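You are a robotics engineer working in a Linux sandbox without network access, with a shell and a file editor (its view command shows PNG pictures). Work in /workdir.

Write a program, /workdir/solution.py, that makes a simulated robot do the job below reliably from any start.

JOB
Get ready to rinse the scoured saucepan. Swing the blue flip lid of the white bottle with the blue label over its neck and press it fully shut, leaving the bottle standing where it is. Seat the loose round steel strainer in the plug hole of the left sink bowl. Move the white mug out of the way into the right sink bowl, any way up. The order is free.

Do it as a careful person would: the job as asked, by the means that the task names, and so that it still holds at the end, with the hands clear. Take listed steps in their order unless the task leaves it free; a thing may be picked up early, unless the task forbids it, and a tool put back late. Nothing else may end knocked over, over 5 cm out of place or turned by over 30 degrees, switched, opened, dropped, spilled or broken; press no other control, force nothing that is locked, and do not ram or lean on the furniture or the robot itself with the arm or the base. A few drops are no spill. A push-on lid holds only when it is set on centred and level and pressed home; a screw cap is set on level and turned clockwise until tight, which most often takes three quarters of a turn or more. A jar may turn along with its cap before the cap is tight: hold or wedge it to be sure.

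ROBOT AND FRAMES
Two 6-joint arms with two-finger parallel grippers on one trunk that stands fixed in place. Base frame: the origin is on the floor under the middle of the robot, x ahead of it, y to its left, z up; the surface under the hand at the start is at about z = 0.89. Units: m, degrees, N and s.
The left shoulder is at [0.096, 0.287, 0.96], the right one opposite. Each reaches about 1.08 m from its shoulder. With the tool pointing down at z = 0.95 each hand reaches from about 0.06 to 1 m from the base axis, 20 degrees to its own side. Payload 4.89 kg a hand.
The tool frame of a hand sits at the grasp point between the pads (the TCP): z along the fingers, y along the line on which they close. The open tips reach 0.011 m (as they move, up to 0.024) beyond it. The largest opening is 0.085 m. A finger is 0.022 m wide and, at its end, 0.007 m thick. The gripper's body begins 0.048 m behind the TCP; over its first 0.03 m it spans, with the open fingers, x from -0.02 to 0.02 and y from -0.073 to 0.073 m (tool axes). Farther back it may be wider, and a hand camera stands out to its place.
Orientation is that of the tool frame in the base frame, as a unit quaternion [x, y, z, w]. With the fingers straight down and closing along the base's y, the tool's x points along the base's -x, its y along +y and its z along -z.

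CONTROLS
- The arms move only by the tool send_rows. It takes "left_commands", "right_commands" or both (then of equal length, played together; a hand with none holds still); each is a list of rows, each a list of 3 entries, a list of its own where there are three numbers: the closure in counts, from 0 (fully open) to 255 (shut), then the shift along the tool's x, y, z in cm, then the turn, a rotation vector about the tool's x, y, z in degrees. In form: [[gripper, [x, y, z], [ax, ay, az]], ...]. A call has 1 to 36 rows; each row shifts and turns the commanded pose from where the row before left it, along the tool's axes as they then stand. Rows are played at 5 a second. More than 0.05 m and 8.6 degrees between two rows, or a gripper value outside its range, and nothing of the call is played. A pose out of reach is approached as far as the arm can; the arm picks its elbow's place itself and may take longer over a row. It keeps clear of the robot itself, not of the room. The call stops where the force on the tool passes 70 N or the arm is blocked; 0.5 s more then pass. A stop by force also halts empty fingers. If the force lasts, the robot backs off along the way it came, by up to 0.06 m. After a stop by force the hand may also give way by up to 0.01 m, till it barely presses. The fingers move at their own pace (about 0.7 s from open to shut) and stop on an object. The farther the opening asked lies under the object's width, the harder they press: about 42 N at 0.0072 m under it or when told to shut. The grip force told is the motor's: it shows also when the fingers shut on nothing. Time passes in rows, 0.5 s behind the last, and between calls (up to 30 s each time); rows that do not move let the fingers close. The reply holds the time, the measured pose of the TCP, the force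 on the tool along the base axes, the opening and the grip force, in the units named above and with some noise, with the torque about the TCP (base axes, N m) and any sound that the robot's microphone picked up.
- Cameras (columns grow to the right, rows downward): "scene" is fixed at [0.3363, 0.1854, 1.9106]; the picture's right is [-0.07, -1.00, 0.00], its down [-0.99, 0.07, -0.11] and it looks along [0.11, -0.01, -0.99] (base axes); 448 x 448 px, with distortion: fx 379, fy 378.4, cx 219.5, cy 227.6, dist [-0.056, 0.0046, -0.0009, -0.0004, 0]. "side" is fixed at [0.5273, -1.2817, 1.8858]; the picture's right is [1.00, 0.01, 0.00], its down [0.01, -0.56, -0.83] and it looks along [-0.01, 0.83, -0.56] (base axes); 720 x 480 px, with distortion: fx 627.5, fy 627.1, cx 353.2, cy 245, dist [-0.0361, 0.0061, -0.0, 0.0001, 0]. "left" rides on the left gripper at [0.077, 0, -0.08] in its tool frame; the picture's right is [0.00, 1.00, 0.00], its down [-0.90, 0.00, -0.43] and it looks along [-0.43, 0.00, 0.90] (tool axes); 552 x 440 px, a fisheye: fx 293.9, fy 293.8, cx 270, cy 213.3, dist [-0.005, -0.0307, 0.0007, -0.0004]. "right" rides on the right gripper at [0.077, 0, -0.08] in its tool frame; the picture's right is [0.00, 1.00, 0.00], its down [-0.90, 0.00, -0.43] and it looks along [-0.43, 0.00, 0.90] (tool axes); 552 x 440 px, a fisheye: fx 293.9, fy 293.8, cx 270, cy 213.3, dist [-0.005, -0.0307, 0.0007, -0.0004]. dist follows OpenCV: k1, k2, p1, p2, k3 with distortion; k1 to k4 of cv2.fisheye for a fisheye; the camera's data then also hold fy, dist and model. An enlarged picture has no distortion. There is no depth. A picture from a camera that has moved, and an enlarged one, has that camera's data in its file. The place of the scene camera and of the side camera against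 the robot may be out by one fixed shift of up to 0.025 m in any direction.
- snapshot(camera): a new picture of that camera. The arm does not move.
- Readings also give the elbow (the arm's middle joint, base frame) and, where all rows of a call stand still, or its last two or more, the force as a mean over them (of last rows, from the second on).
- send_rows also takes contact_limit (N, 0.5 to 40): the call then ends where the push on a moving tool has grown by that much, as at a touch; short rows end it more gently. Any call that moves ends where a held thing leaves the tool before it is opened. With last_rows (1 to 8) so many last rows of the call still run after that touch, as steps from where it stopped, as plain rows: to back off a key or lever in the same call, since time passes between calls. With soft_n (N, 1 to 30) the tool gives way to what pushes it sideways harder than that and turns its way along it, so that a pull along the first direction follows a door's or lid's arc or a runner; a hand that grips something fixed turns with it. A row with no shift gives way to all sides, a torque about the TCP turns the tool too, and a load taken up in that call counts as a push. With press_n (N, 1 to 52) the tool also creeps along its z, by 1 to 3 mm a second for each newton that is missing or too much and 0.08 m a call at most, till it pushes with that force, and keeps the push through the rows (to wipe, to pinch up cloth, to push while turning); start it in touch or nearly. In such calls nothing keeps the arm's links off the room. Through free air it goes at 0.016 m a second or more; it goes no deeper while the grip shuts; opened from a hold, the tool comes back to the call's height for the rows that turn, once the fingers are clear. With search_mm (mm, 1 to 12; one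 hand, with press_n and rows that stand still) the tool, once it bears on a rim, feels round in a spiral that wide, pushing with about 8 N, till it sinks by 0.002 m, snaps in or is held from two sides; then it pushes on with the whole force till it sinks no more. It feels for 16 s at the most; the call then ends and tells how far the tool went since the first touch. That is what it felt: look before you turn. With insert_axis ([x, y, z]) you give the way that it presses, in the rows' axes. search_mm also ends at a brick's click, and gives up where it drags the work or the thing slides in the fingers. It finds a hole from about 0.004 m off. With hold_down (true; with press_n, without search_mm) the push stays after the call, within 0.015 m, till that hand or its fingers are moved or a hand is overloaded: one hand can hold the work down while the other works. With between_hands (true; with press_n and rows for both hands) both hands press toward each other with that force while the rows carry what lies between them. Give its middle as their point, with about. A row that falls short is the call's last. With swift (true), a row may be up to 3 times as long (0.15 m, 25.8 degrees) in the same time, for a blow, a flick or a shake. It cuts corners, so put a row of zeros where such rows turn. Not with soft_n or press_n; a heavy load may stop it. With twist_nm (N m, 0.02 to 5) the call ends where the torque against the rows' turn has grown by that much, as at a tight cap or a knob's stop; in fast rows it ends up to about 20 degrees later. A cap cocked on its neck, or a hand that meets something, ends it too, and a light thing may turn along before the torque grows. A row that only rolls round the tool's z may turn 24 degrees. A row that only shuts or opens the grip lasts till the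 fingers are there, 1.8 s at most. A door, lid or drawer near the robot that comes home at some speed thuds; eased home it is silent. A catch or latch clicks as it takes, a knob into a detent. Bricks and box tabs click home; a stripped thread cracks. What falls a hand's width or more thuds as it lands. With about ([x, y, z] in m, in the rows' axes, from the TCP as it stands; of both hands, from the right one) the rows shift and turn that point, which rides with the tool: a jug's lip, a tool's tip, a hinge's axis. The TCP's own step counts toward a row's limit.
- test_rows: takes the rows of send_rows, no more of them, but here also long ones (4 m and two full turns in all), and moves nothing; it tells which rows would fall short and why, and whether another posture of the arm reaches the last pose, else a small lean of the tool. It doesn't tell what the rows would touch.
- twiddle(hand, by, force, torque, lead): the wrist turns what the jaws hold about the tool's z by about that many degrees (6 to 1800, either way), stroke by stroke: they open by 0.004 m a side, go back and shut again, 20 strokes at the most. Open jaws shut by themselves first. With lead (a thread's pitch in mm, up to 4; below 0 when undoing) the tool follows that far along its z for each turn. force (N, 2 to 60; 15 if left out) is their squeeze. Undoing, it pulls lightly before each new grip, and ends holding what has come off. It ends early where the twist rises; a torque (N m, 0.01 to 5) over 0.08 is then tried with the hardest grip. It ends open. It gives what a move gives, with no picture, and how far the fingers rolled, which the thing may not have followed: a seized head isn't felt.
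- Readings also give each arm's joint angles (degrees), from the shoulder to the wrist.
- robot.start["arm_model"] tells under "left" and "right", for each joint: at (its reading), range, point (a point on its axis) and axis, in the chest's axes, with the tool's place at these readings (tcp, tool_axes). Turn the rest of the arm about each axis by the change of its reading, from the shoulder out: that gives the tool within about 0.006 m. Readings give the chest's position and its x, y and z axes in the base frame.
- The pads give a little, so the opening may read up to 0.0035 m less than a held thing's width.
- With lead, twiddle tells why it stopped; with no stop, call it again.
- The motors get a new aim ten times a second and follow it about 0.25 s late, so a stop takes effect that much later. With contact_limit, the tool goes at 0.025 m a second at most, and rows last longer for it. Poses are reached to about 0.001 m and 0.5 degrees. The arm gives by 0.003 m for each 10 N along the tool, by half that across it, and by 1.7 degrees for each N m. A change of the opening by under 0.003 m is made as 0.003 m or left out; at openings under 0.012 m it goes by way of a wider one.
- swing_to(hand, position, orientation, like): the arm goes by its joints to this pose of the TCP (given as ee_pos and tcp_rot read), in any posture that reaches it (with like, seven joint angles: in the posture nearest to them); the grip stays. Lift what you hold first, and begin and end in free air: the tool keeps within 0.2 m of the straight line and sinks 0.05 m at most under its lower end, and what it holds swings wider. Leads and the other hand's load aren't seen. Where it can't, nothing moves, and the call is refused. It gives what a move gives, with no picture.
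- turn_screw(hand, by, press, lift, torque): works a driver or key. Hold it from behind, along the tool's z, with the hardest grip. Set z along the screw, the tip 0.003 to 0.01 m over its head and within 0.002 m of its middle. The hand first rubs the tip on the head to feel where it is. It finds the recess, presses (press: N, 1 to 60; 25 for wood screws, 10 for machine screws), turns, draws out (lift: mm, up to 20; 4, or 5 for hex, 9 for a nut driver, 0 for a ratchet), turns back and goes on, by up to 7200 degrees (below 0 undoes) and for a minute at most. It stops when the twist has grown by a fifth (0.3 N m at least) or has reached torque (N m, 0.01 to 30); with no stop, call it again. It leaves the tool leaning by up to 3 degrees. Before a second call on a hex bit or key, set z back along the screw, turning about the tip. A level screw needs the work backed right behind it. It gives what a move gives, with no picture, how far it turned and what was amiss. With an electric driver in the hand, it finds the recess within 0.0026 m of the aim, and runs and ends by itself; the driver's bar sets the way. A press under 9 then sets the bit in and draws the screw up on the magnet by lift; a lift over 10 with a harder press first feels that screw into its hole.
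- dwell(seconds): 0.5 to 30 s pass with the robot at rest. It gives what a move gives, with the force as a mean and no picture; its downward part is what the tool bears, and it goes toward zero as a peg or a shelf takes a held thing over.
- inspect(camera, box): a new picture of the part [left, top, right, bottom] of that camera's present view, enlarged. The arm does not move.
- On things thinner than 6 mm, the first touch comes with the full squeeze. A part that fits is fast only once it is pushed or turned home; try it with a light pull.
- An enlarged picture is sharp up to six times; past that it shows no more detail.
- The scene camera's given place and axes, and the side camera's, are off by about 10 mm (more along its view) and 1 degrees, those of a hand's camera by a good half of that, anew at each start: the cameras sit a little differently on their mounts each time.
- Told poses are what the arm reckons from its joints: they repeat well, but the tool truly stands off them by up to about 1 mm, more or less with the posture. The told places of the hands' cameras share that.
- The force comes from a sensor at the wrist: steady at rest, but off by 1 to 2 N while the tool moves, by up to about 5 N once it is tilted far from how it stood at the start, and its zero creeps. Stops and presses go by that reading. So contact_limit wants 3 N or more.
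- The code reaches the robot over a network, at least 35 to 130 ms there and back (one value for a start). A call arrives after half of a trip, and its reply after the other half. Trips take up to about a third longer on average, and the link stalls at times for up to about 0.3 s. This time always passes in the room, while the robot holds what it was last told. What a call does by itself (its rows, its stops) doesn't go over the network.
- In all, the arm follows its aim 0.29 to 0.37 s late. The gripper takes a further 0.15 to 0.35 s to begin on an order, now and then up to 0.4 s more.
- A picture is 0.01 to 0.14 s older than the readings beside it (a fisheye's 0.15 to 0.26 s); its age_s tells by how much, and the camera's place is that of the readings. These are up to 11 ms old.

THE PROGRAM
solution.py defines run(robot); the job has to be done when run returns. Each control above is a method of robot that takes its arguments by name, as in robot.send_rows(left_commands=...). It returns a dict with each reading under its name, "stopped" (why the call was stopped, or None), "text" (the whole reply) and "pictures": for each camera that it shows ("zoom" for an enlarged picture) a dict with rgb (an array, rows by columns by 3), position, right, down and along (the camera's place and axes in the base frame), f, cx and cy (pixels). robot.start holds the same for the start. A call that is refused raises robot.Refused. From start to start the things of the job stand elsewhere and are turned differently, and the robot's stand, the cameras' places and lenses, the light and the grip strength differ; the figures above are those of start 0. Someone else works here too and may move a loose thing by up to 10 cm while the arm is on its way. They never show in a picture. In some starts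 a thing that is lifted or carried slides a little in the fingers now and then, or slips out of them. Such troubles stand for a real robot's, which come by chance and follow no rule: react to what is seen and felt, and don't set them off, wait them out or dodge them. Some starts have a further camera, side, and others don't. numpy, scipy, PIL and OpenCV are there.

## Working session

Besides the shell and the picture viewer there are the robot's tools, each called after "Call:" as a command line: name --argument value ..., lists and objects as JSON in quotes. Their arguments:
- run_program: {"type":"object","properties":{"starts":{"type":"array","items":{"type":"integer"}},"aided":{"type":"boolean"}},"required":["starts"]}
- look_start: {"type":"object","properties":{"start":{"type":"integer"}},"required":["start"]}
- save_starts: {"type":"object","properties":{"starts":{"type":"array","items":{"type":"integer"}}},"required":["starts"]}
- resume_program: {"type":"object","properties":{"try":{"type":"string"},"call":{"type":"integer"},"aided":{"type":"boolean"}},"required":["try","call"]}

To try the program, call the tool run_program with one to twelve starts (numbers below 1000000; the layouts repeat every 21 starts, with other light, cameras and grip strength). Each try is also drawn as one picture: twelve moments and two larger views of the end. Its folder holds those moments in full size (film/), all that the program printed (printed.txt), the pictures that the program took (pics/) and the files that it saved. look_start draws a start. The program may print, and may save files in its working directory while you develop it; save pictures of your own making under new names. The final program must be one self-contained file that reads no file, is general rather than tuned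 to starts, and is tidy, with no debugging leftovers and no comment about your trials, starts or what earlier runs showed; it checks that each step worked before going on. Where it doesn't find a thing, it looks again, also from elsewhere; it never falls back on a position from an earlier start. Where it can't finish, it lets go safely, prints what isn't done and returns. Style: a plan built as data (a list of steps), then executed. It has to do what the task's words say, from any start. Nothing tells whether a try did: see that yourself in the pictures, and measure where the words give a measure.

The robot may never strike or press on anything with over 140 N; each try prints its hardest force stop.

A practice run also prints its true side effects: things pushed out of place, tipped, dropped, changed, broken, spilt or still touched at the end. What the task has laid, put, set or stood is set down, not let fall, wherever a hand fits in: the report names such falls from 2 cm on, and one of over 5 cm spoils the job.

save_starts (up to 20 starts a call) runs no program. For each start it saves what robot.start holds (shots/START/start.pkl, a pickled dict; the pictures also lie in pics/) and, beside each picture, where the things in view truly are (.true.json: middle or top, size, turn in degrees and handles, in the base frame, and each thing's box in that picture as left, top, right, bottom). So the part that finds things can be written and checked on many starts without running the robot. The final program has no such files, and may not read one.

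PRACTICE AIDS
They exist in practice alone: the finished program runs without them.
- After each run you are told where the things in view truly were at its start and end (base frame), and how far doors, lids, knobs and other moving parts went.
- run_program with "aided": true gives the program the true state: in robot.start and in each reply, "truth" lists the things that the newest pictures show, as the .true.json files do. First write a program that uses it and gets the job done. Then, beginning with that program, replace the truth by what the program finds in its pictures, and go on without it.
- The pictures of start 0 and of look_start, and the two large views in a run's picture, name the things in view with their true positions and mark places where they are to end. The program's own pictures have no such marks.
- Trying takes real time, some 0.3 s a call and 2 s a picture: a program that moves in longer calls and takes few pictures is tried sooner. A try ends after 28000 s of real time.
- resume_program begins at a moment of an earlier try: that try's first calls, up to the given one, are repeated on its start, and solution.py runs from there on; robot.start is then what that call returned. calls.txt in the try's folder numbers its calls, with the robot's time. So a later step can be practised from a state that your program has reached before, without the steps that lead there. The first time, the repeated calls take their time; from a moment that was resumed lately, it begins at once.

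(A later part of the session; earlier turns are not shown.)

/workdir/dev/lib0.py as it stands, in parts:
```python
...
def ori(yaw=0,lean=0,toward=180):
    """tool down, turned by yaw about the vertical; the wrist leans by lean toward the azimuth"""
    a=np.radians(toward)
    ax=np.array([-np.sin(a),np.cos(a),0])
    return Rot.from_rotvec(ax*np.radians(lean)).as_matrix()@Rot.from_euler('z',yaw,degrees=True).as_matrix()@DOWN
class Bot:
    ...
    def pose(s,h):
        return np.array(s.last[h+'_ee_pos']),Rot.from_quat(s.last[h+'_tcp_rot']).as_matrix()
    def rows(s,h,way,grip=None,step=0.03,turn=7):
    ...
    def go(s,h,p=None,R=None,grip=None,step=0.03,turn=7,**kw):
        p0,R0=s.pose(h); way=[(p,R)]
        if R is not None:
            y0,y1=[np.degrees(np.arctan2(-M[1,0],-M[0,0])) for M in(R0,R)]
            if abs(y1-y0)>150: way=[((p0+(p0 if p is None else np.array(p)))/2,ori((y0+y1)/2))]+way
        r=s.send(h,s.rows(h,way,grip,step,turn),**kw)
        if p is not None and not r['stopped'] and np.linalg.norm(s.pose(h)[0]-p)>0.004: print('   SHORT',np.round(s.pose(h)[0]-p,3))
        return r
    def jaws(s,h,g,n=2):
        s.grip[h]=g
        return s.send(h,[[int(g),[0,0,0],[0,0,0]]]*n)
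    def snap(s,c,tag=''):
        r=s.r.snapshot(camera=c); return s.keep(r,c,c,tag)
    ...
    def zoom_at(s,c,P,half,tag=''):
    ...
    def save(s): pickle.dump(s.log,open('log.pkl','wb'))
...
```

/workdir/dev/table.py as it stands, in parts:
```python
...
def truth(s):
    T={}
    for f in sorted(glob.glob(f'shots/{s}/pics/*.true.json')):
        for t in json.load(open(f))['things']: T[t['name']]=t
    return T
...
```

```bash
cd /workdir && cat dev/geo.py dev/cal1.py dev/m1.py dev/show.py dev/table.py
```

```text
import numpy as np, cv2, pickle
from scipy.spatial.transform import Rotation as Rot
from scipy.optimize import least_squares
from scipy.ndimage import map_coordinates, gaussian_filter1d
class View:
    def __init__(s,pic,mount=np.zeros(6)):
        s.pic=pic; s.rgb=pic['rgb']
        A=np.array([pic['right'],pic['down'],pic['along']]).T
        s.pos=pic['position']+A@mount[:3]; s.A=A@Rot.from_rotvec(mount[3:]).as_matrix()
        s.f=np.array([pic['f'],pic.get('fy',pic['f'])]); s.c=np.array([pic['cx'],pic['cy']])
        s.k=pic['dist'] if pic.get('model')=='fisheye' else None
    def bend(s,t):
        k=s.k; return t*(1+k[0]*t**2+k[1]*t**4+k[2]*t**6+k[3]*t**8)
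    def px(s,P):
        d=(np.asarray(P,float)-s.pos)@s.A
        if s.k is None: return s.c+s.f*d[...,:2]/np.maximum(d[...,2:],1e-6)
        r=np.hypot(d[...,0],d[...,1])+1e-12; t=np.minimum(np.arctan2(r,d[...,2]),1.45)
        return s.c+s.f*d[...,:2]*(s.bend(t)/r)[...,None]
    def rays(s,uv):
        m=(np.asarray(uv,float)-s.c)/s.f
        if s.k is not None:
            r=np.hypot(m[...,0],m[...,1])+1e-12; T=np.linspace(0,1.45,3000)
            m=m*(np.tan(np.interp(r,s.bend(T),T))/r)[...,None]
        d=np.concatenate([m,np.ones_like(m[...,:1])],-1)@s.A.T
        return d/np.linalg.norm(d,axis=-1,keepdims=True)
    def on(s,uv,z):
        d=s.rays(uv); return s.pos+d*((z-s.pos[2])/d[...,2])[...,None]
    def plan(s,c,z,half,res):
        g=np.arange(-half,half+res/2,res); X,Y=np.meshgrid(c[0]-g,c[1]-g,indexing='ij')
        uv=s.px(np.dstack([X,Y,np.full_like(X,z)])).astype(np.float32)
        return cv2.remap(s.rgb,uv[...,0],uv[...,1],cv2.INTER_LINEAR)
def rim(v,c,r,span,sign=1,n=90):
    a=np.arange(n)*2*np.pi/n; rr=r+np.linspace(-span,span,81)
    P=np.dstack([c[0]+np.outer(np.cos(a),rr),c[1]+np.outer(np.sin(a),rr),np.full((n,81),c[2])])
    uv=v.px(P); g=v.rgb.astype(float).mean(2)
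    I=map_coordinates(g,[uv[...,1],uv[...,0]],order=1,cval=np.nan)
    D=gaussian_filter1d(I,1.5,axis=1,order=1); D=D*sign if sign else abs(D)
    ok=~np.isnan(D).any(1); D=np.nan_to_num(D); j=D[:,1:-1].argmax(1)+1; i=np.arange(n)
    off=0.5*(D[i,j-1]-D[i,j+1])/(D[i,j-1]-2*D[i,j]+D[i,j+1]-1e-9)
    return (uv[i,j]+np.clip(off,-1,1)[:,None]*(uv[i,j+1]-uv[i,j-1])/2)[ok]
def tri(obs):
    A=np.zeros((3,3)); b=np.zeros(3)
    for v,uv in obs:
        d=v.rays(uv); M=np.eye(3)-np.outer(d,d); A+=M; b+=M@v.pos
    P=np.linalg.solve(A,b)
    return P.round(4),[round(float(np.linalg.norm(v.px(P)-uv)),1) for v,uv in obs]
import sys; sys.path.insert(0,'dev')
from geo import *
np.set_printoptions(precision=4,suppress=True,linewidth=150)
L=pickle.load(open('runs/007_start0/log.pkl','rb'))
def solve(items,circ):
    names=list(circ); x=np.r_[np.zeros(6),np.concatenate([circ[n][:4] for n in names])]
    for span in(0.012,0.005,0.002,0.0015):
        E=[]
        for i,n in items:
            k=6+4*names.index(n); E.append((i,k,rim(View(L[i]['pic'],x[:6]),x[k:k+3],x[k+3],span,circ[n][4])))
        def f(x,sep=False):
            o=[(np.linalg.norm(View(L[i]['pic'],x[:6]).on(uv,x[k+2])[:,:2]-x[k:k+2],axis=1)-x[k+3])*1000 for i,k,uv in E]
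            return o if sep else np.concatenate(o+[x[:3]*0,x[3:6]*0,[(x[8]-0.773)*100]])
        x=least_squares(f,x,loss='cauchy',f_scale=span*150,x_scale=0.001).x
    print('mount mm',x[:3]*1000,'deg',np.degrees(x[3:6]))
    for j,n in enumerate(names): print(n,x[6+4*j:10+4*j])
    print([(i,round(float(np.median(abs(r))),2)) for (i,_),r in zip(items,f(x,True))])
    return x
xr=solve([(i,'rh') for i in(1,4,7,10,13,16)],dict(rh=[0.584,-0.111,0.773,0.0412,1]))
solve([(i,'rh') for i in(0,3,6,9,12,15)],dict(rh=[0.584,-0.111,0.773,0.0412,1]))
solve([(i,'rh') for i in(45,47,49)],dict(rh=[0.584,-0.111,0.773,0.0412,1]))
xl=solve([(i,'rh') for i in(45,47,49)]+[(i,'lh') for i in(21,29,33)]+[(i,'mug') for i in(22,26,30,34,38,42)],dict(rh=[0.584,-0.111,0.773,0.0412,1],lh=[0.584,0.385,0.772,0.04,1],mug=[0.5136,0.2409,0.853,0.034,-1]))
np.save('dev/m0.npy',np.array([xl[:6],xr[:6]]))
import sys; sys.path.insert(0,'dev')
from geo import *
from show import grid
np.set_printoptions(precision=4,suppress=True,linewidth=150)
L=pickle.load(open('runs/007_start0/log.pkl','rb'))
ml,mr=np.load('dev/m0.npy'); ml[:3]+=0.0268*np.array([0,-.43,.903]); mr[:3]+=0.0687*np.array([0,-.43,.903])
V=[View(e['pic'],ml if e['cam']=='left' else mr) for e in L]
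def t(n,**o): print(n,*tri([(V[int(k[1:])],np.array(u,float)) for k,u in o.items()]))
def circ(n,I,c,r,sign,spans=(0.004,0.002,0.001)):
    x=np.r_[c,r]
    for sp in spans:
        E=[(i,rim(V[i],x[:3],x[3],sp,sign)) for i in I]
        f=lambda x:np.concatenate([(np.linalg.norm(V[i].on(uv,x[2])[:,:2]-x[:2],axis=1)-x[3])*1000 for i,uv in E])
        x=least_squares(f,x,loss='cauchy',f_scale=0.2,x_scale=0.001).x
    print(n,x,np.median(abs(f(x))))
if __name__=='__main__':
  print(ml,mr)
  t('ferrule top mug side',v21=(168,259),v29=(151,386),v33=(298,471),v37=(152,370))
  t('ferrule top hole side',v21=(211,302),v29=(214,369),v33=(298,414),v37=(194,358))
  t('ferrule bottom mug side',v21=(169,240),v37=(136,373),v25=(180,248))
  t('handle end',v21=(439,63),v25=(439,82),v29=(136,30),v33=(14,388),v37=(153,100))
  t('spout tip',v23=(385,285),v27=(416,305),v31=(286,280),v35=(155,343),v39=(328,243))
  t('cross',v21=(276,265),v29=(285,290),v33=(287,297))
  t('knob',v51=((587-386)/.7,(993-772)/.7),v53=((972-772)/.7,(969-772)/.7),v55=((1363-1158)/.7,(986-772)/.7))
  circ('strainer',[51,53,55],[0.329,0.373,0.918],0.037,0,(0.002,0.001,0.001))
  circ('pan base',[24,28,32,36,40],[0.6387,0.2695,0.862],0.07,-1,(0.008,0.004,0.002))
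  ims=[]
  for i,z,c in((24,0.893,(0.58,0.30)),(44,0.893,(0.58,-0.04)),(33,0.80,(0.58,0.36)),(44,0.773,(0.58,-0.04))):
    h=0.2 if i!=33 else 0.12; res=h/400
    im=V[i].plan(c,z,h,res).copy()
    for g in np.arange(-h,h+1e-6,0.04):
        k=int(round((g+h)/res)); cv2.line(im,(k,0),(k,800),(0,160,0),1); cv2.line(im,(0,k),(800,k),(0,160,0),1)
        cv2.putText(im,'%.2f'%(c[1]-g),(k+2,30),0,0.45,(0,255,255),1); cv2.putText(im,'%.2f'%(c[0]-g),(2,k-3),0,0.45,(0,255,255),1)
    ims.append(im)
  grid(ims,'dev/a.png',2)
import sys,pickle,cv2,numpy as np
def grid(ims,out,cols=3,scale=1,labels=None):
    ims=[cv2.resize(np.ascontiguousarray(i),None,fx=scale,fy=scale,interpolation=cv2.INTER_CUBIC if scale>1 else cv2.INTER_AREA) for i in ims]
    ims=[i if i.ndim==3 else np.dstack([i]*3) for i in ims]
    h=max(i.shape[0] for i in ims); w=max(i.shape[1] for i in ims)
    M=np.zeros(((len(ims)+cols-1)//cols*h,cols*w,3),np.uint8)
    for k,i in enumerate(ims):
        M[k//cols*h:k//cols*h+i.shape[0],k%cols*w:k%cols*w+i.shape[1]]=i
        cv2.putText(M,str(labels[k] if labels else k),(k%cols*w+3,k//cols*h+14),0,0.5,(255,255,0),1)
    cv2.imwrite(out,M[...,::-1])
if __name__=='__main__':
    L=pickle.load(open(sys.argv[1]+'/log.pkl','rb'))
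    I=[i for i,e in enumerate(L) if e['tag'] in sys.argv[5:] or str(i) in sys.argv[5:] or len(sys.argv)==5]
    grid([L[i]['pic']['rgb'] for i in I],sys.argv[2],int(sys.argv[3]),float(sys.argv[4]),[f"{i} {L[i]['cam']} {L[i]['tag']}" for i in I])
import json,glob,pickle,sys
def truth(s):
    T={}
    for f in sorted(glob.glob(f'shots/{s}/pics/*.true.json')):
        for t in json.load(open(f))['things']: T[t['name']]=t
    return T
if __name__=='__main__':
  S=sorted(int(p.split('/')[1]) for p in glob.glob('shots/*'))
  for n in ['left plug hole','right sink bowl','sink strainer','mug','cream cleaner','cream cleaner flip lid','saucepan','drinking glass','tap spout','tap lever']:
    print(n)
    for s in S:
        t=truth(s).get(n)
        print('  ',s,{k:v for k,v in t.items() if k not in('name','box','moves','shut_open')} if t else None)
  for s in S:
    d=pickle.load(open(f'shots/{s}/start.pkl','rb'))
    print(s,d['left_ee_pos'],d['right_ee_pos'],list(d['pictures']),d['pictures']['scene']['position'],d['pictures']['scene']['f'],d['pictures']['left']['f'], sorted(set(truth(s))-set(truth(0))))
```

```bash
cd /workdir && cat dev/col.py dev/col3.py dev/arm.py
```

```text
import sys; sys.path.insert(0,'dev')
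from lib0 import *
def box(x,y,z,d=0.006):
    g=[np.linspace(a,b,max(2,int(np.ceil((b-a)/d))+1)) for a,b in(x,y,z)]
    P=np.stack(np.meshgrid(*g,indexing='ij'),-1); m=np.ones(P.shape[:3],bool); m[1:-1,1:-1,1:-1]=False
    return P[m]
def hand(w):
    t=np.arcsin((w/2+0.0125)/0.0666); dz=0.0666*np.cos(t)-0.0375
    tip=0.011+0.013*dz/0.028; q=np.arcsin(0.055/0.0666)-t
    kn=np.array([0.0306+0.0315*np.cos(q)+0.0041*np.sin(q),-0.087+0.0315*np.sin(q)-0.0041*np.cos(q)+0.003])
    lo=np.array([w/2+0.026,tip-0.051])
    f=[box((-.011,.011),(w/2,w/2+.0075),(tip-.0375,tip)),box((-.008,.008),(w/2+.007,w/2+.015),(tip-.04,tip-.007)),box((-.0195,.0195),(w/2,w/2+.015),(tip-.06,tip-.04))]
    for s in np.linspace(0,1,9):
        c=lo+(kn-lo)*s; f.append(box((-.014,.014),(c[0]-.006,c[0]+.0065),(c[1]-.004,c[1]+.004),0.007))
    f=np.concatenate(f)
    a=np.linspace(0,2*np.pi,32,endpoint=False)
    cyl=np.array([[.039*np.cos(t),.039*np.sin(t),z] for t in a for z in np.arange(-.29,-.099,.01)])
    return dict(finger=np.r_[f,f*[1,-1,1]],palm=box((-.02,.02),(-.035,.035),(-.1,-.048)),wrist=cyl,side=box((-.057,-.033),(-.03,.03),(-.12,-.084)),cam=box((.064,.1),(-.014,.014),(-.114,-.083)))
def cyl(P,c,r,top):
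    a=np.hypot(P[...,0]-c[0],P[...,1]-c[1])-r; b=P[...,2]-top
    return np.hypot(np.maximum(a,0),np.maximum(b,0))+np.minimum(np.maximum(a,b),0)
def cap(P,a,b,r):
    a,b=np.array(a),np.array(b); t=np.clip((P-a)@(b-a)/((b-a)@(b-a)),0,1); return np.linalg.norm(P-a-t[...,None]*(b-a),axis=-1)-r
def bowl(P):
    q=np.abs(P[...,:2]-[0.5915,0.321])-[0.1565-.09,0.171-.09]
    a=-(np.linalg.norm(np.maximum(q,0),axis=-1)+np.minimum(q.max(-1),0)-.09)-np.clip(0.893-P[...,2],0,1)*0.1; b=P[...,2]-0.895
    return np.hypot(np.maximum(a,0),np.maximum(b,0))+np.minimum(np.maximum(a,b),0)
pc=np.array([0.6385,0.270]); u=np.array([np.cos(np.radians(134)),np.sin(np.radians(134))])
OB=dict(pan=lambda P:cyl(P,pc,.083,.862),handle=lambda P:cap(P,[*pc+u*.085,.822],[*pc+u*.222,.788],.013),glass=lambda P:cyl(P,(.665,.419),.0295,.885),spout=lambda P:np.minimum(cap(P,(.602,.327,1.02),(.602,.327,1.043),.013),cap(P,(.61,.315,1.048),(.733,.131,.92),.012)),bowl=bowl)
def clear(R,knobs,w=0.02):
    best=(1,)
    for k,P in hand(w).items():
        W=(P-[0,0,0.0235])@R.T+(np.array(knobs)-[0,0,0.007])[:,None]
        for n,f in OB.items(): best=min(best,(round(float(f(W).min()),4),k,n))
    return best
if __name__=='__main__':
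    print(clear(ori(-20,12,165),[(.584,.385,.7885)],0.0116))
    K=[(.584,.385,.768),(.584,.385,.795),(.584,.412,.795),(.584,.412,.84),(.584,.412,.9)]
    for lean in(0,8,15,22,30):
        res=sorted([(clear(ori(y,lean,t),K),y,t) for y in range(-180,180,10) for t in (range(90,260,15) if lean else [0])],reverse=True)
        seen=[];print('lean',lean)
        for c,y,t in res:
            if all(abs((y-s+180)%360-180)>40 for s in seen): seen.append(y); print('  ',c,y,t)
            if len(seen)==4: break
from col import *
from scipy.optimize import minimize
OB['pan']=lambda P:np.minimum(cyl(P,pc,.080,.862),cyl(P,pc,.0855,.779))
OB['glass']=lambda P:np.minimum(cyl(P,(.665,.419),.0295,.84),cyl(P,(.665,.419),.027,.885))
OB['handle']=lambda P:cap(P,[*pc+u*.085,.821],[*pc+u*.222,.788],.0125)
Hh=hand(0.018); ALL=np.concatenate(list(Hh.values()))
a=np.linspace(0,2*np.pi,36); RIM=np.c_[.037*np.cos(a),.037*np.sin(a),0*a]
def wall(p,R,shift):
    W=p-0.242*R[:,2]+shift; d=W[:2]-[.06,.42]; az=np.arctan2(d[1],d[0])+np.arcsin(.1333/np.hypot(*d)); n=np.array([-np.sin(az),np.cos(az),0])
    a5=np.cross(R[:,2],n); a5/=np.linalg.norm(a5)
    return 0.6+shift[1]-(W-0.1*a5+0.147*n)[1]-0.045
def cl(x,shift,detail=False):
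    R=ori(x[0],x[1],x[2]); kt=np.array([0.002,0,0.0165]); off=np.array([x[3],x[4],0])/1000
    Q=Rot.from_rotvec(np.cross([0,0,-1],off)/0.26*x[5]).as_matrix()
    out=[]
    for j,(k,Rk) in enumerate([(np.array([.584,.385,z]),R) for z in(.768,.797)]+[(off+[.584,.385,z],Q@R) for z in(.80,.82,.84,.865,.885,.93)]):
        p=k-Rk@kt; out.append((wall(p,Rk,shift),j,'arm','wall'))
        parts=dict(Hh) if detail else dict(all=ALL)
        if j>1: parts['str']=RIM@R+kt
        for a,P in parts.items():
            W=P@Rk.T+p
            out+=[(f(W).min(),j,a,n) for n,f in OB.items()]
    return [(round(float(o[0])*1000,1),*o[1:]) for o in sorted(out)[:7]] if detail else min(out)[0]
for shift in([0,0,0],[-.05,0,0],[-.05,.05,0]):
    shift=np.array(shift); print(shift)
    for x0 in([50,14,135,5,20,1],[-135,14,150,5,20,1]):
        r=minimize(lambda x:-cl(x,shift),x0,method='Nelder-Mead',options=dict(initial_simplex=np.array(x0)+np.r_[np.zeros((1,6)),np.diag([8,4,15,6,6,0.5])],maxfev=500))
        print('  ',r.x.round(1),cl(r.x,shift,True))
import sys; sys.path.insert(0,'dev')
from geo import *
AM=pickle.load(open('shots/0/start.pkl','rb'))['arm_model']['left']
def fk(q,M=AM):
    R=np.eye(3); t=np.array([0,0,0.96]); pts=[]; axs=[]
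    for a,p,d in zip(M['axis'],M['point'],np.radians(np.array(q)-M['at'])):
        pts.append(R@p+t); axs.append(R@a); Q=Rot.from_rotvec(np.array(a)*d).as_matrix(); t=t+R@(p-Q@p); R=R@Q
    return R@M['tcp']+t,R@np.array(M['tool_axes']).T,np.array(pts),np.array(axs)
def ik(p,R,q=None):
    q=np.array(AM['at'] if q is None else q,float)
    for i in range(30):
        t,Q,pts,axs=fk(q); e=np.r_[p-t,Rot.from_matrix(R@Q.T).as_rotvec()]
        if abs(e).max()<2e-5: break
        J=np.c_[np.cross(axs,t-pts),axs].T; d=np.degrees(np.linalg.lstsq(J,e,rcond=1e-6)[0]); q+=d*min(1,20/abs(d).max())
    return q,pts,axs
if __name__=='__main__':
    np.set_printoptions(precision=4,suppress=True)
    for e in pickle.load(open('runs/003_start0/log.pkl','rb')):
        if e['tag'] in('L3','L5'):
            s=e['state']; t,R,pts,axs=fk(s['left_joint angles']); print(s['left_ee_pos'],t,s['left_joint angles']); print(pts[3:],axs[4])
    from m1 import V,grid
    ims=[]
    for i,z,c in((20,0.9,(0.55,0.5)),(28,0.9,(0.55,0.5))):
        h=0.2; res=h/300
        im=V[i].plan(c,z,h,res).copy()
        for g in np.arange(-h,h+1e-6,0.04):
            k=int(round((g+h)/res)); cv2.line(im,(k,0),(k,800),(0,160,0),1)
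            cv2.putText(im,'%.2f'%(c[1]-g),(k+2,30),0,0.45,(0,255,255),1); cv2.putText(im,'%.2f'%(c[0]-g),(2,k-3),0,0.45,(0,255,255),1)
        ims.append(im)
    ims.append(cv2.imread('runs/003_start0/film/01_8s.png')[...,::-1])
    grid(ims,'dev/a.png',3)
```

View /workdir/start0/pics/000_scene.png

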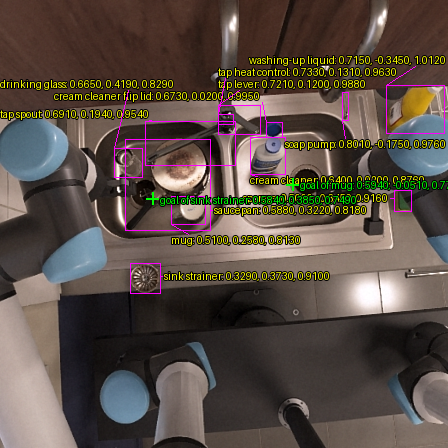

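View /workdir/start0/pics/000_left.png

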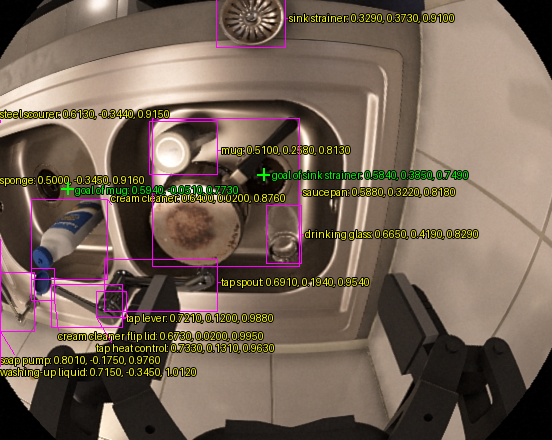

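```bash
cd /workdir && python3 dev/show.py runs/007_start0 dev/a.png 8 0.4 && cat shots/0/pics/000_left.true.json | head -c 5000; ls shots/0/pics
```

```text
{"time_s": 0.0, "things": [{"name": "cream cleaner flip lid", "centre": [0.673, 0.02, 0.995], "handles": [[0.681, 0.02, 1.016]], "moves": "turns", "axis": [0.0, 1.0, 0.0], "pivot": [0.66, 0.02, 0.98], "now": 120.0, "shut_open": [0.0, 150.0], "box": [31, 268, 54, 300]}, {"name": "sink strainer", "centre": [0.329, 0.373, 0.91], "size": [0.073, 0.074, 0.02], "yaw": -173.0, "tilt": 0, "foot_top_z": [0.9, 0.919], "handles": [[0.328, 0.373, 0.916]], "box": [216, -11, 285, 47]}, {"name": "left plug hole", "top": [0.584, 0.385, 0.749], "size": [0.078, 0.078], "yaw": -90.0}, {"name": "mug", "centre": [0.51, 0.258, 0.813], "size": [0.104, 0.069, 0.081], "yaw": 102.0, "tilt": 180, "foot_top_z": [0.773, 0.854], "handles": [[0.5, 0.302, 0.799]], "box": [149, 121, 217, 174]}, {"name": "right sink bowl", "top": [0.594, -0.051, 0.773], "size": [0.27, 0.25], "yaw": -90.0}, {"name": "cream cleaner", "centre": [0.64, 0.02, 0.876], "size": [0.08, 0.046, 0.205], "yaw": -90.0, "tilt": 0, "foot_top_z": [0.773, 0.978], "box": [31, 199, 107, 279]}, {"name": "tap spout", "centre": [0.691, 0.194, 0.954], "handles": [[0.64, 0.271, 1.004]], "moves": "turns", "axis": [0.0, 0.0, 1.0], "pivot": [0.733, 0.131, 0.892], "now": 0.0, "shut_open": [0.0, 113.0], "box": [104, 259, 217, 311]}, {"name": "tap lever", "centre": [0.721, 0.12, 0.988], "handles": [[0.676, 0.075, 1.005]], "moves": "turns", "axis": [-0.71, 0.71, 0.0], "pivot": [0.741, 0.14, 0.977], "now": -0.0, "shut_open": [0.0, 24.0], "box": [51, 284, 122, 327]}, {"name": "sponge", "centre": [0.5, -0.345, 0.916], "corners": [[0.548, -0.32, 0.903], [0.458, -0.311, 0.903], [0.452, -0.37, 0.903],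 [0.541, -0.38, 0.929]], "top_z": 0.932, "box": [-44, 155, -27, 204]}, {"name": "drinking glass", "centre": [0.665, 0.419, 0.829], "size": [0.059, 0.058, 0.112], "yaw": -90.0, "tilt": 180, "foot_top_z": [0.773, 0.885], "box": [266, 205, 301, 263]}, {"name": "tap heat control", "centre": [0.733, 0.131, 0.963], "handles": [[0.733, 0.131, 0.964]], "moves": "turns", "axis": [0.0, 0.0, 1.0], "pivot": [0.733, 0.131, 0.892], "now": 45.0, "shut_open": [45.0, -45.0], "box": [96, 291, 126, 317]}, {"name": "saucepan", "centre": [0.588, 0.322, 0.818], "size": [0.317, 0.171, 0.089], "yaw": 134.0, "tilt": 180, "foot_top_z": [0.773, 0.862], "handles": [[0.521, 0.391, 0.797]], "box": [152, 118, 299, 266]}, {"name": "soap pump", "centre": [0.801, -0.175, 0.976], "handles": [[0.825, -0.175, 0.988]], "moves": "slides", "axis": [0.0, 0.0, -1.0], "now": -0.0, "shut_open": [0.0, 0.013], "box": [-5, 272, 34, 331]}, {"name": "steel scourer", "centre": [0.613, -0.344, 0.915], "corners": [[0.643, -0.348, 0.914], [0.621, -0.316, 0.914], [0.585, -0.34, 0.917], [0.609, -0.374, 0.919]], "top_z": 0.931, "box": [-38, 210, -21, 240]}, {"name": "washing-up liquid", "centre": [0.715, -0.345, 1.012], "size": [0.078, 0.05, 0.225], "yaw": -15.0, "tilt": 0, "foot_top_z": [0.9, 1.125], "box": [-44, 239, 0, 317]}]}000_left.json
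000_left.png
000_left.true.json
000_right.json
000_right.png
000_right.true.json
000_scene.json
000_scene.png
000_scene.true.json
000_side.json
000_side.png
000_side.true.json
```

View /workdir/dev/a.png

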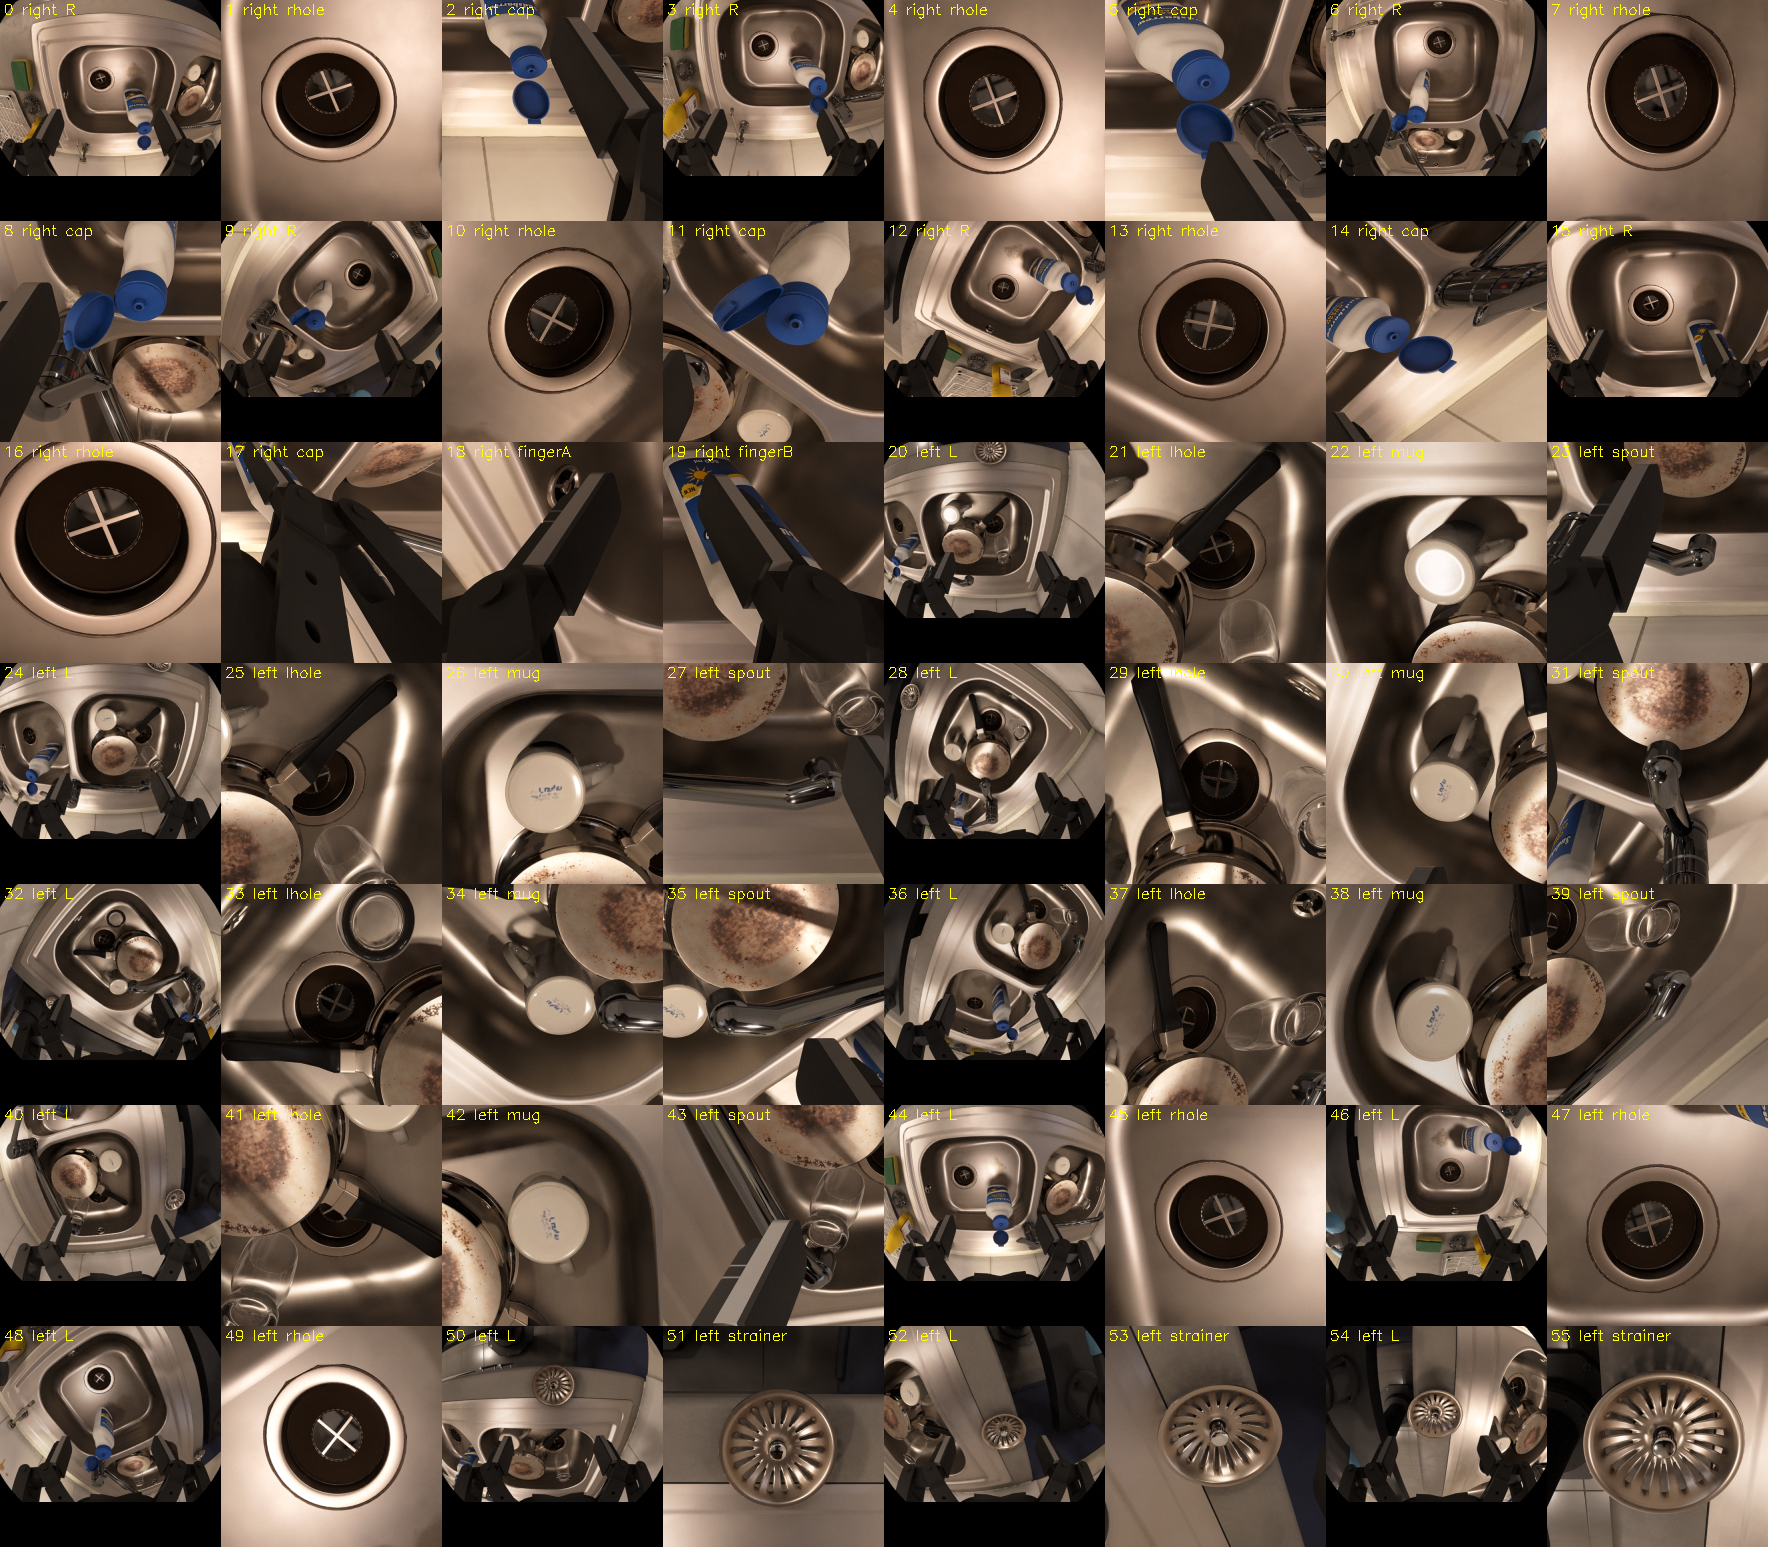

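```bash
cd /workdir && cat > dev/t2.py <<'E'
import sys; sys.path.insert(0,'dev')
from table import *
import numpy as np
for s in range(24):
    T=truth(s); d=pickle.load(open(f'shots/{s}/start.pkl','rb'))
    g=lambda n,k:(T.get(n) or {}).get(k)
    print(s,g('right sink bowl','top'),g('sink strainer','centre'),g('mug','centre'),g('mug','yaw'),g('cream cleaner','centre'),g('cream cleaner','yaw'),g('cream cleaner flip lid','now'),np.round(d['left_ee_pos'],2),np.round(d['right_ee_pos'],2),len(d['pictures']))
E
python3 dev/t2.py; cat runs/009_start3/printed.txt | head -40; ls runs/009_start3
```

```text
0 [0.594, -0.051, 0.773] [0.329, 0.373, 0.91] [0.51, 0.258, 0.813] 102.0 [0.64, 0.02, 0.876] -90.0 120.0 [0.49 0.4  1.2 ] [ 0.47 -0.08  1.18] 4
1 [0.544, -0.051, 0.773] [0.275, 0.244, 0.91] [0.46, 0.258, 0.813] 102.0 [0.59, 0.02, 0.876] -90.0 120.0 [0.47 0.38 1.17] [ 0.39 -0.03  1.21] 4
2 [0.544, -0.051, 0.773] [0.275, 0.318, 0.91] [0.46, 0.258, 0.813] 102.0 [0.59, 0.02, 0.876] -90.0 120.0 [0.51 0.38 1.19] [ 0.38 -0.06  1.23] 4
3 [0.544, -0.001, 0.773] [0.275, 0.368, 0.91] [0.46, 0.308, 0.813] 102.0 [0.59, 0.07, 0.876] -90.0 120.0 [0.44 0.4  1.17] [ 0.47 -0.03  1.17] 4
4 [0.544, -0.051, 0.773] [0.275, 0.318, 0.91] [0.46, 0.258, 0.813] 102.0 [0.59, 0.02, 0.876] -90.0 120.0 [0.57 0.37 1.17] [ 0.47 -0.05  1.18] 4
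5 [0.594, -0.051, 0.773] [0.325, 0.318, 0.91] [0.51, 0.258, 0.813] 102.0 [0.64, 0.02, 0.876] -90.0 120.0 [0.44 0.35 1.23] [ 0.47 -0.08  1.16] 4
6 [0.544, -0.051, 0.773] [0.275, 0.318, 0.91] [0.46, 0.258, 0.813] 102.0 [0.59, 0.02, 0.876] -90.0 120.0 [0.49 0.43 1.18] [ 0.47 -0.04  1.16] 4
7 [0.594, -0.051, 0.773] [0.325, 0.318, 0.91] [0.51, 0.258, 0.813] 102.0 None None 120.0 [0.55 0.36 1.21] [ 0.38 -0.09  1.23] 4
8 [0.594, -0.051, 0.773] [0.325, 0.318, 0.91] [0.51, 0.258, 0.813] 102.0 [0.64, 0.02, 0.876] -90.0 120.0 [0.43 0.36 1.23] [ 0.46 -0.1   1.19] 4
9 [0.594, -0.051, 0.773] [0.325, 0.318, 0.91] [0.51, 0.258, 0.813] 102.0 None None 120.0 [0.49 0.35 1.19] [ 0.38 -0.06  1.24] 4
10 [0.594, -0.051, 0.773] [0.325, 0.318, 0.91] [0.51, 0.258, 0.813] 102.0 None None 120.0 [0.43 0.36 1.25] [ 0.38 -0.1   1.24] 4
11 [0.544, -0.001, 0.773] [0.275, 0.368, 0.91] [0.46, 0.308, 0.813] 102.0 [0.59, 0.07, 0.876] -90.0 120.0 [0.38 0.41 1.23] [0.39 0.01 1.2 ] 4
12 [0.594, -0.051, 0.773] [0.325, 0.318, 0.91] [0.51, 0.258, 0.813] 102.0 None None 120.0 [0.57 0.37 1.18] [ 0.53 -0.61  1.25] 4
13 [0.594, -0.051, 0.773] [0.325, 0.318, 0.91] [0.51, 0.258, 0.813] 102.0 None None 120.0 [0.4  0.25 1.25] [ 0.42 -0.54  1.15] 4
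14 [0.544, -0.001, 0.773] [0.275, 0.368, 0.91] [0.46, 0.308, 0.813] 102.0 [0.59, 0.07, 0.876] -90.0 120.0 [0.37 0.29 1.24] [ 0.38 -0.05  1.2 ] 4
15 [0.594, -0.051, 0.773] [0.325, 0.318, 0.91] [0.51, 0.258, 0.813] 102.0 None None 120.0 [0.43 0.36 1.24] [ 0.38 -0.06  1.23] 4
16 [0.594, -0.051, 0.773] [0.325, 0.318, 0.91] [0.51, 0.258, 0.813] 102.0 None None 120.0 [0.45 0.34 1.19] [ 0.38 -0.09  1.24] 4
17 [0.594, -0.051, 0.773] [0.325, 0.318, 0.91] [0.51, 0.258, 0.813] 102.0 [0.64, 0.02, 0.876] -90.0 120.0 [0.45 0.4  1.25] [ 0.47 -0.08  1.2 ] 4
18 [0.544, -0.001, 0.773] [0.275, 0.368, 0.91] [0.46, 0.308, 0.813] 102.0 [0.59, 0.07, 0.876] -90.0 120.0 [0.41 0.38 1.23] [ 0.39 -0.05  1.22] 4
19 [0.594, -0.051, 0.773] [0.325, 0.318, 0.91] [0.51, 0.258, 0.813] 102.0 [0.64, 0.02, 0.876] -90.0 120.0 [0.44 0.35 1.25] [ 0.38 -0.08  1.22] 4
20 [0.594, -0.051, 0.773] [0.325, 0.318, 0.91] [0.51, 0.258, 0.813] 102.0 [0.64, 0.02, 0.876] -90.0 120.0 [0.46 0.42 1.23] [ 0.47 -0.07  1.18] 4
21 [0.594, -0.051, 0.773] [0.329, 0.373, 0.91] [0.51, 0.258, 0.813] 102.0 [0.64, 0.02, 0.876] -90.0 120.0 [0.48 0.37 1.2 ] [ 0.46 -0.09  1.19] 4
22 [0.544, -0.051, 0.773] [0.275, 0.244, 0.91] [0.46, 0.258, 0.813] 102.0 [0.59, 0.02, 0.876] -90.0 120.0 [0.51 0.31 1.22] [ 0.47 -0.03  1.15] 4
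23 [0.544, -0.051, 0.773] [0.275, 0.318, 0.91] [0.46, 0.258, 0.813] 102.0 [0.59, 0.02, 0.876] -90.0 120.0 [0.43 0.36 1.21] [ 0.46 -0.11  1.21] 4
missing []
25.9 lid [0.586 0.07  1.015] w 0.0 Fz 1.5 : the force on the tool  
31.1 lid [0.586 0.07  1.013] w 0.0 Fz 30.0  click
   SHORT [ 0.001 -0.    -0.013]
46.7 mug carry [0.463 0.292 0.873] w 0.0684 Fz -2.3   mug [0.459, 0.309, 0.854] y103 t180 rel[ -4  17 -19]
49.0 mug carry [0.464 0.292 0.974] w 0.068 Fz -1.8   mug [0.46, 0.308, 0.955] y102 t180 rel[ -4  16 -19]
53.4 mug carry [0.475 0.029 0.973] w 0.0676 Fz -2.2   mug [0.471, 0.046, 0.95] y105 t180 rel[ -4  17 -23]
55.8 mug carry [0.475 0.03  0.854] w 0.0673 Fz -1.7   mug [0.471, 0.046, 0.824] y105 t178 rel[ -4  16 -30]
57.8 mug carry [0.476 0.03  0.844] w 0.0673 Fz -2.1 : the force on the tool   mug [0.472, 0.046, 0.814] y105 t179 rel[ -4  16 -30]
   SHORT [ 0.004 -0.005 -0.   ]
   SHORT [ 0.009 -0.006  0.064]
   SHORT [ 0.008 -0.006  0.082]
   SHORT [ 0.008 -0.006  0.102]
   SHORT [ 0.003 -0.005  0.057]
   SHORT [ 0.008 -0.006  0.12 ]
   SHORT [ 0.008 -0.005  0.137]
   SHORT [ 0.007 -0.005  0.146]
   SHORT [ 0.    -0.     0.007]
   SHORT [ 0.003 -0.003  0.067]
   SHORT [ 0.007 -0.004  0.133]
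   SHORT [ 0.007 -0.004  0.153]
   SHORT [ 0.007 -0.004  0.173]
   SHORT [0.    0.    0.032]
   SHORT [ 0.002 -0.003  0.09 ]
   SHORT [ 0.007 -0.005  0.151]
   SHORT [ 0.007 -0.005  0.17 ]
   SHORT [ 0.007 -0.005  0.19 ]
   SHORT [ 0.    -0.     0.017]
END cream cleaner None
END mug ([0.473, 0.046, 0.814], 105.0, 180, [0.773, 0.854])
END sink strainer ([0.275, 0.368, 0.91], -90.0, 0, [0.9, 0.919])
END saucepan ([0.538, 0.372, 0.818], 134.0, 180, [0.773, 0.862])
END drinking glass None
calls.txt
film
film.png
pics
printed.txt
solution.py
```

```bash
cd /workdir && cat > dev/e7.py <<'E'
NAMES=['cream cleaner','mug','sink strainer','saucepan','drinking glass']
class B2(Bot):
    seen={}; tag=''
    def say(s,h):
        L=s.last; out=[]
        for n in NAMES:
            t=T(L,n)
            if not t: continue
            cur=np.r_[t['centre'],t['yaw']/1000,t['tilt']/1000]
            if n in s.seen and np.abs(cur-s.seen[n]).max()>0.0015: out.append(f"{n} {t['centre']} y{t['yaw']:.0f} t{t['tilt']} rel{np.round((cur[:3]-L[h+'_ee_pos'])*1000).astype(int)}")
            s.seen[n]=cur
        if out or L['stopped'] or 'heard' in L: print(L['time'],s.tag,np.round(L[h+'_ee_pos'],3),'w',L[h+'_grip_width'],'F',L[h+'_contact_force'],(L['stopped'] or '')[28:52],L.get('heard',''),*out)
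def run(robot):
    b=B2(robot); h='left'; b.say(h)
    b.tag='park'
    p=b.pose('right')[0]; b.go('right',[min(p[0],0.40),p[1],1.15]); b.go('right',[0.33,-0.50,1.15],ori())
    p=b.pose(h)[0]; b.go(h,[p[0],p[1],1.15]); b.go(h,[0.36,0.28,1.15]); b.last=robot.dwell(seconds=0.5)
    S=robot.snapshot(camera='left'); b.last=robot.dwell(seconds=0.5); b.say(h)
    H=np.array(T(S,'right sink bowl')['top'])+[-0.010,0.436,0]
    def knob(): return np.array(T(b.last,'sink strainer')['handles'][0])+[0,0,0.0025]
    for d in(0,-45,-90,-135):
        R=ori(50+d,16,130+d)
        r=robot.test_rows(left_commands=b.rows(h,[(knob()+[0,0,0.1],R),(knob()-R[:,2]*0.0165,R)],step=0.1,turn=30))
        print(d,{k:v for k,v in r.items() if k!='truth'})
    r=robot.test_rows(left_commands=b.rows(h,[([0.1,0.3,0.95],ori())],step=0.1,turn=30));print({k:v for k,v in r.items() if k!='truth'})
    R=ori(-40,16,40); tp=R[:,2]*0.0165
    b.go(h,knob()+[0,0,0.12],R,grip=180)
    b.go(h,knob()-tp+[0,0,0.04],R); K=knob()
    b.go(h,K-tp+[0,0,0.02],R)
    r=b.go(h,K+[0,0,-0.004]-tp,R,step=0.002,contact_limit=3)
    b.tag='str carry'
    b.last=robot.dwell(seconds=0.5);b.zoom_at(h,K,60,'pre');b.snap(h)
    r=b.jaws(h,255,3); kt=R.T@(K-b.pose(h)[0]); print('kt',kt)
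    b.go(h,b.pose(h)[0]+[0,0,0.04],R,step=0.01)
    b.last=robot.dwell(seconds=3); b.say(h); b.zoom_at(h,K+[0,0,0.04],60,'held');b.snap(h)
    R=ori(50,16,130); off=np.array([0.007,0.018,0]); Q=Rot.from_rotvec(np.cross([0,0,-1],off)/0.26*1.2).as_matrix()@R
    at=lambda k,R:(np.array(k)-R@kt,R)
    b.go(h,*at([H[0]-0.1,H[1],0.96],Q),step=0.015)
    b.last=robot.dwell(seconds=0.5);b.snap(h)
    for z in(0.94,0.86,0.80): b.go(h,*at([*(H+off)[:2],z],Q),step=0.01)
    b.go(h,*at([*H[:2],0.797],R),step=0.004)
    b.last=robot.dwell(seconds=0.5);b.snap(h)
    b.go(h,*at([*H[:2],0.755],R),step=0.002,contact_limit=4)
    b.last=robot.dwell(seconds=0.5);b.snap(h)
    b.jaws(h,200,3)
    b.last=robot.dwell(seconds=0.5);b.snap(h)
    b.go(h,*at([*H[:2],0.797],R),step=0.004)
    for z in(0.80,0.86,0.94): b.go(h,*at([*(H+off)[:2],z],Q),step=0.01)
    b.last=robot.dwell(seconds=0.5);b.zoom_at(h,H,60,'seated');b.snap(h)
    b.go(h,*at([H[0]-0.1,H[1],0.96],Q),step=0.015)
    for n in NAMES: print('END',n,(s:=T(b.last,n)) and (s['centre'],s['yaw'],s['tilt'],s['foot_top_z']))
    b.save()
E
cat dev/lib0.py dev/e7.py > solution.py
```

```text
(no output)
```

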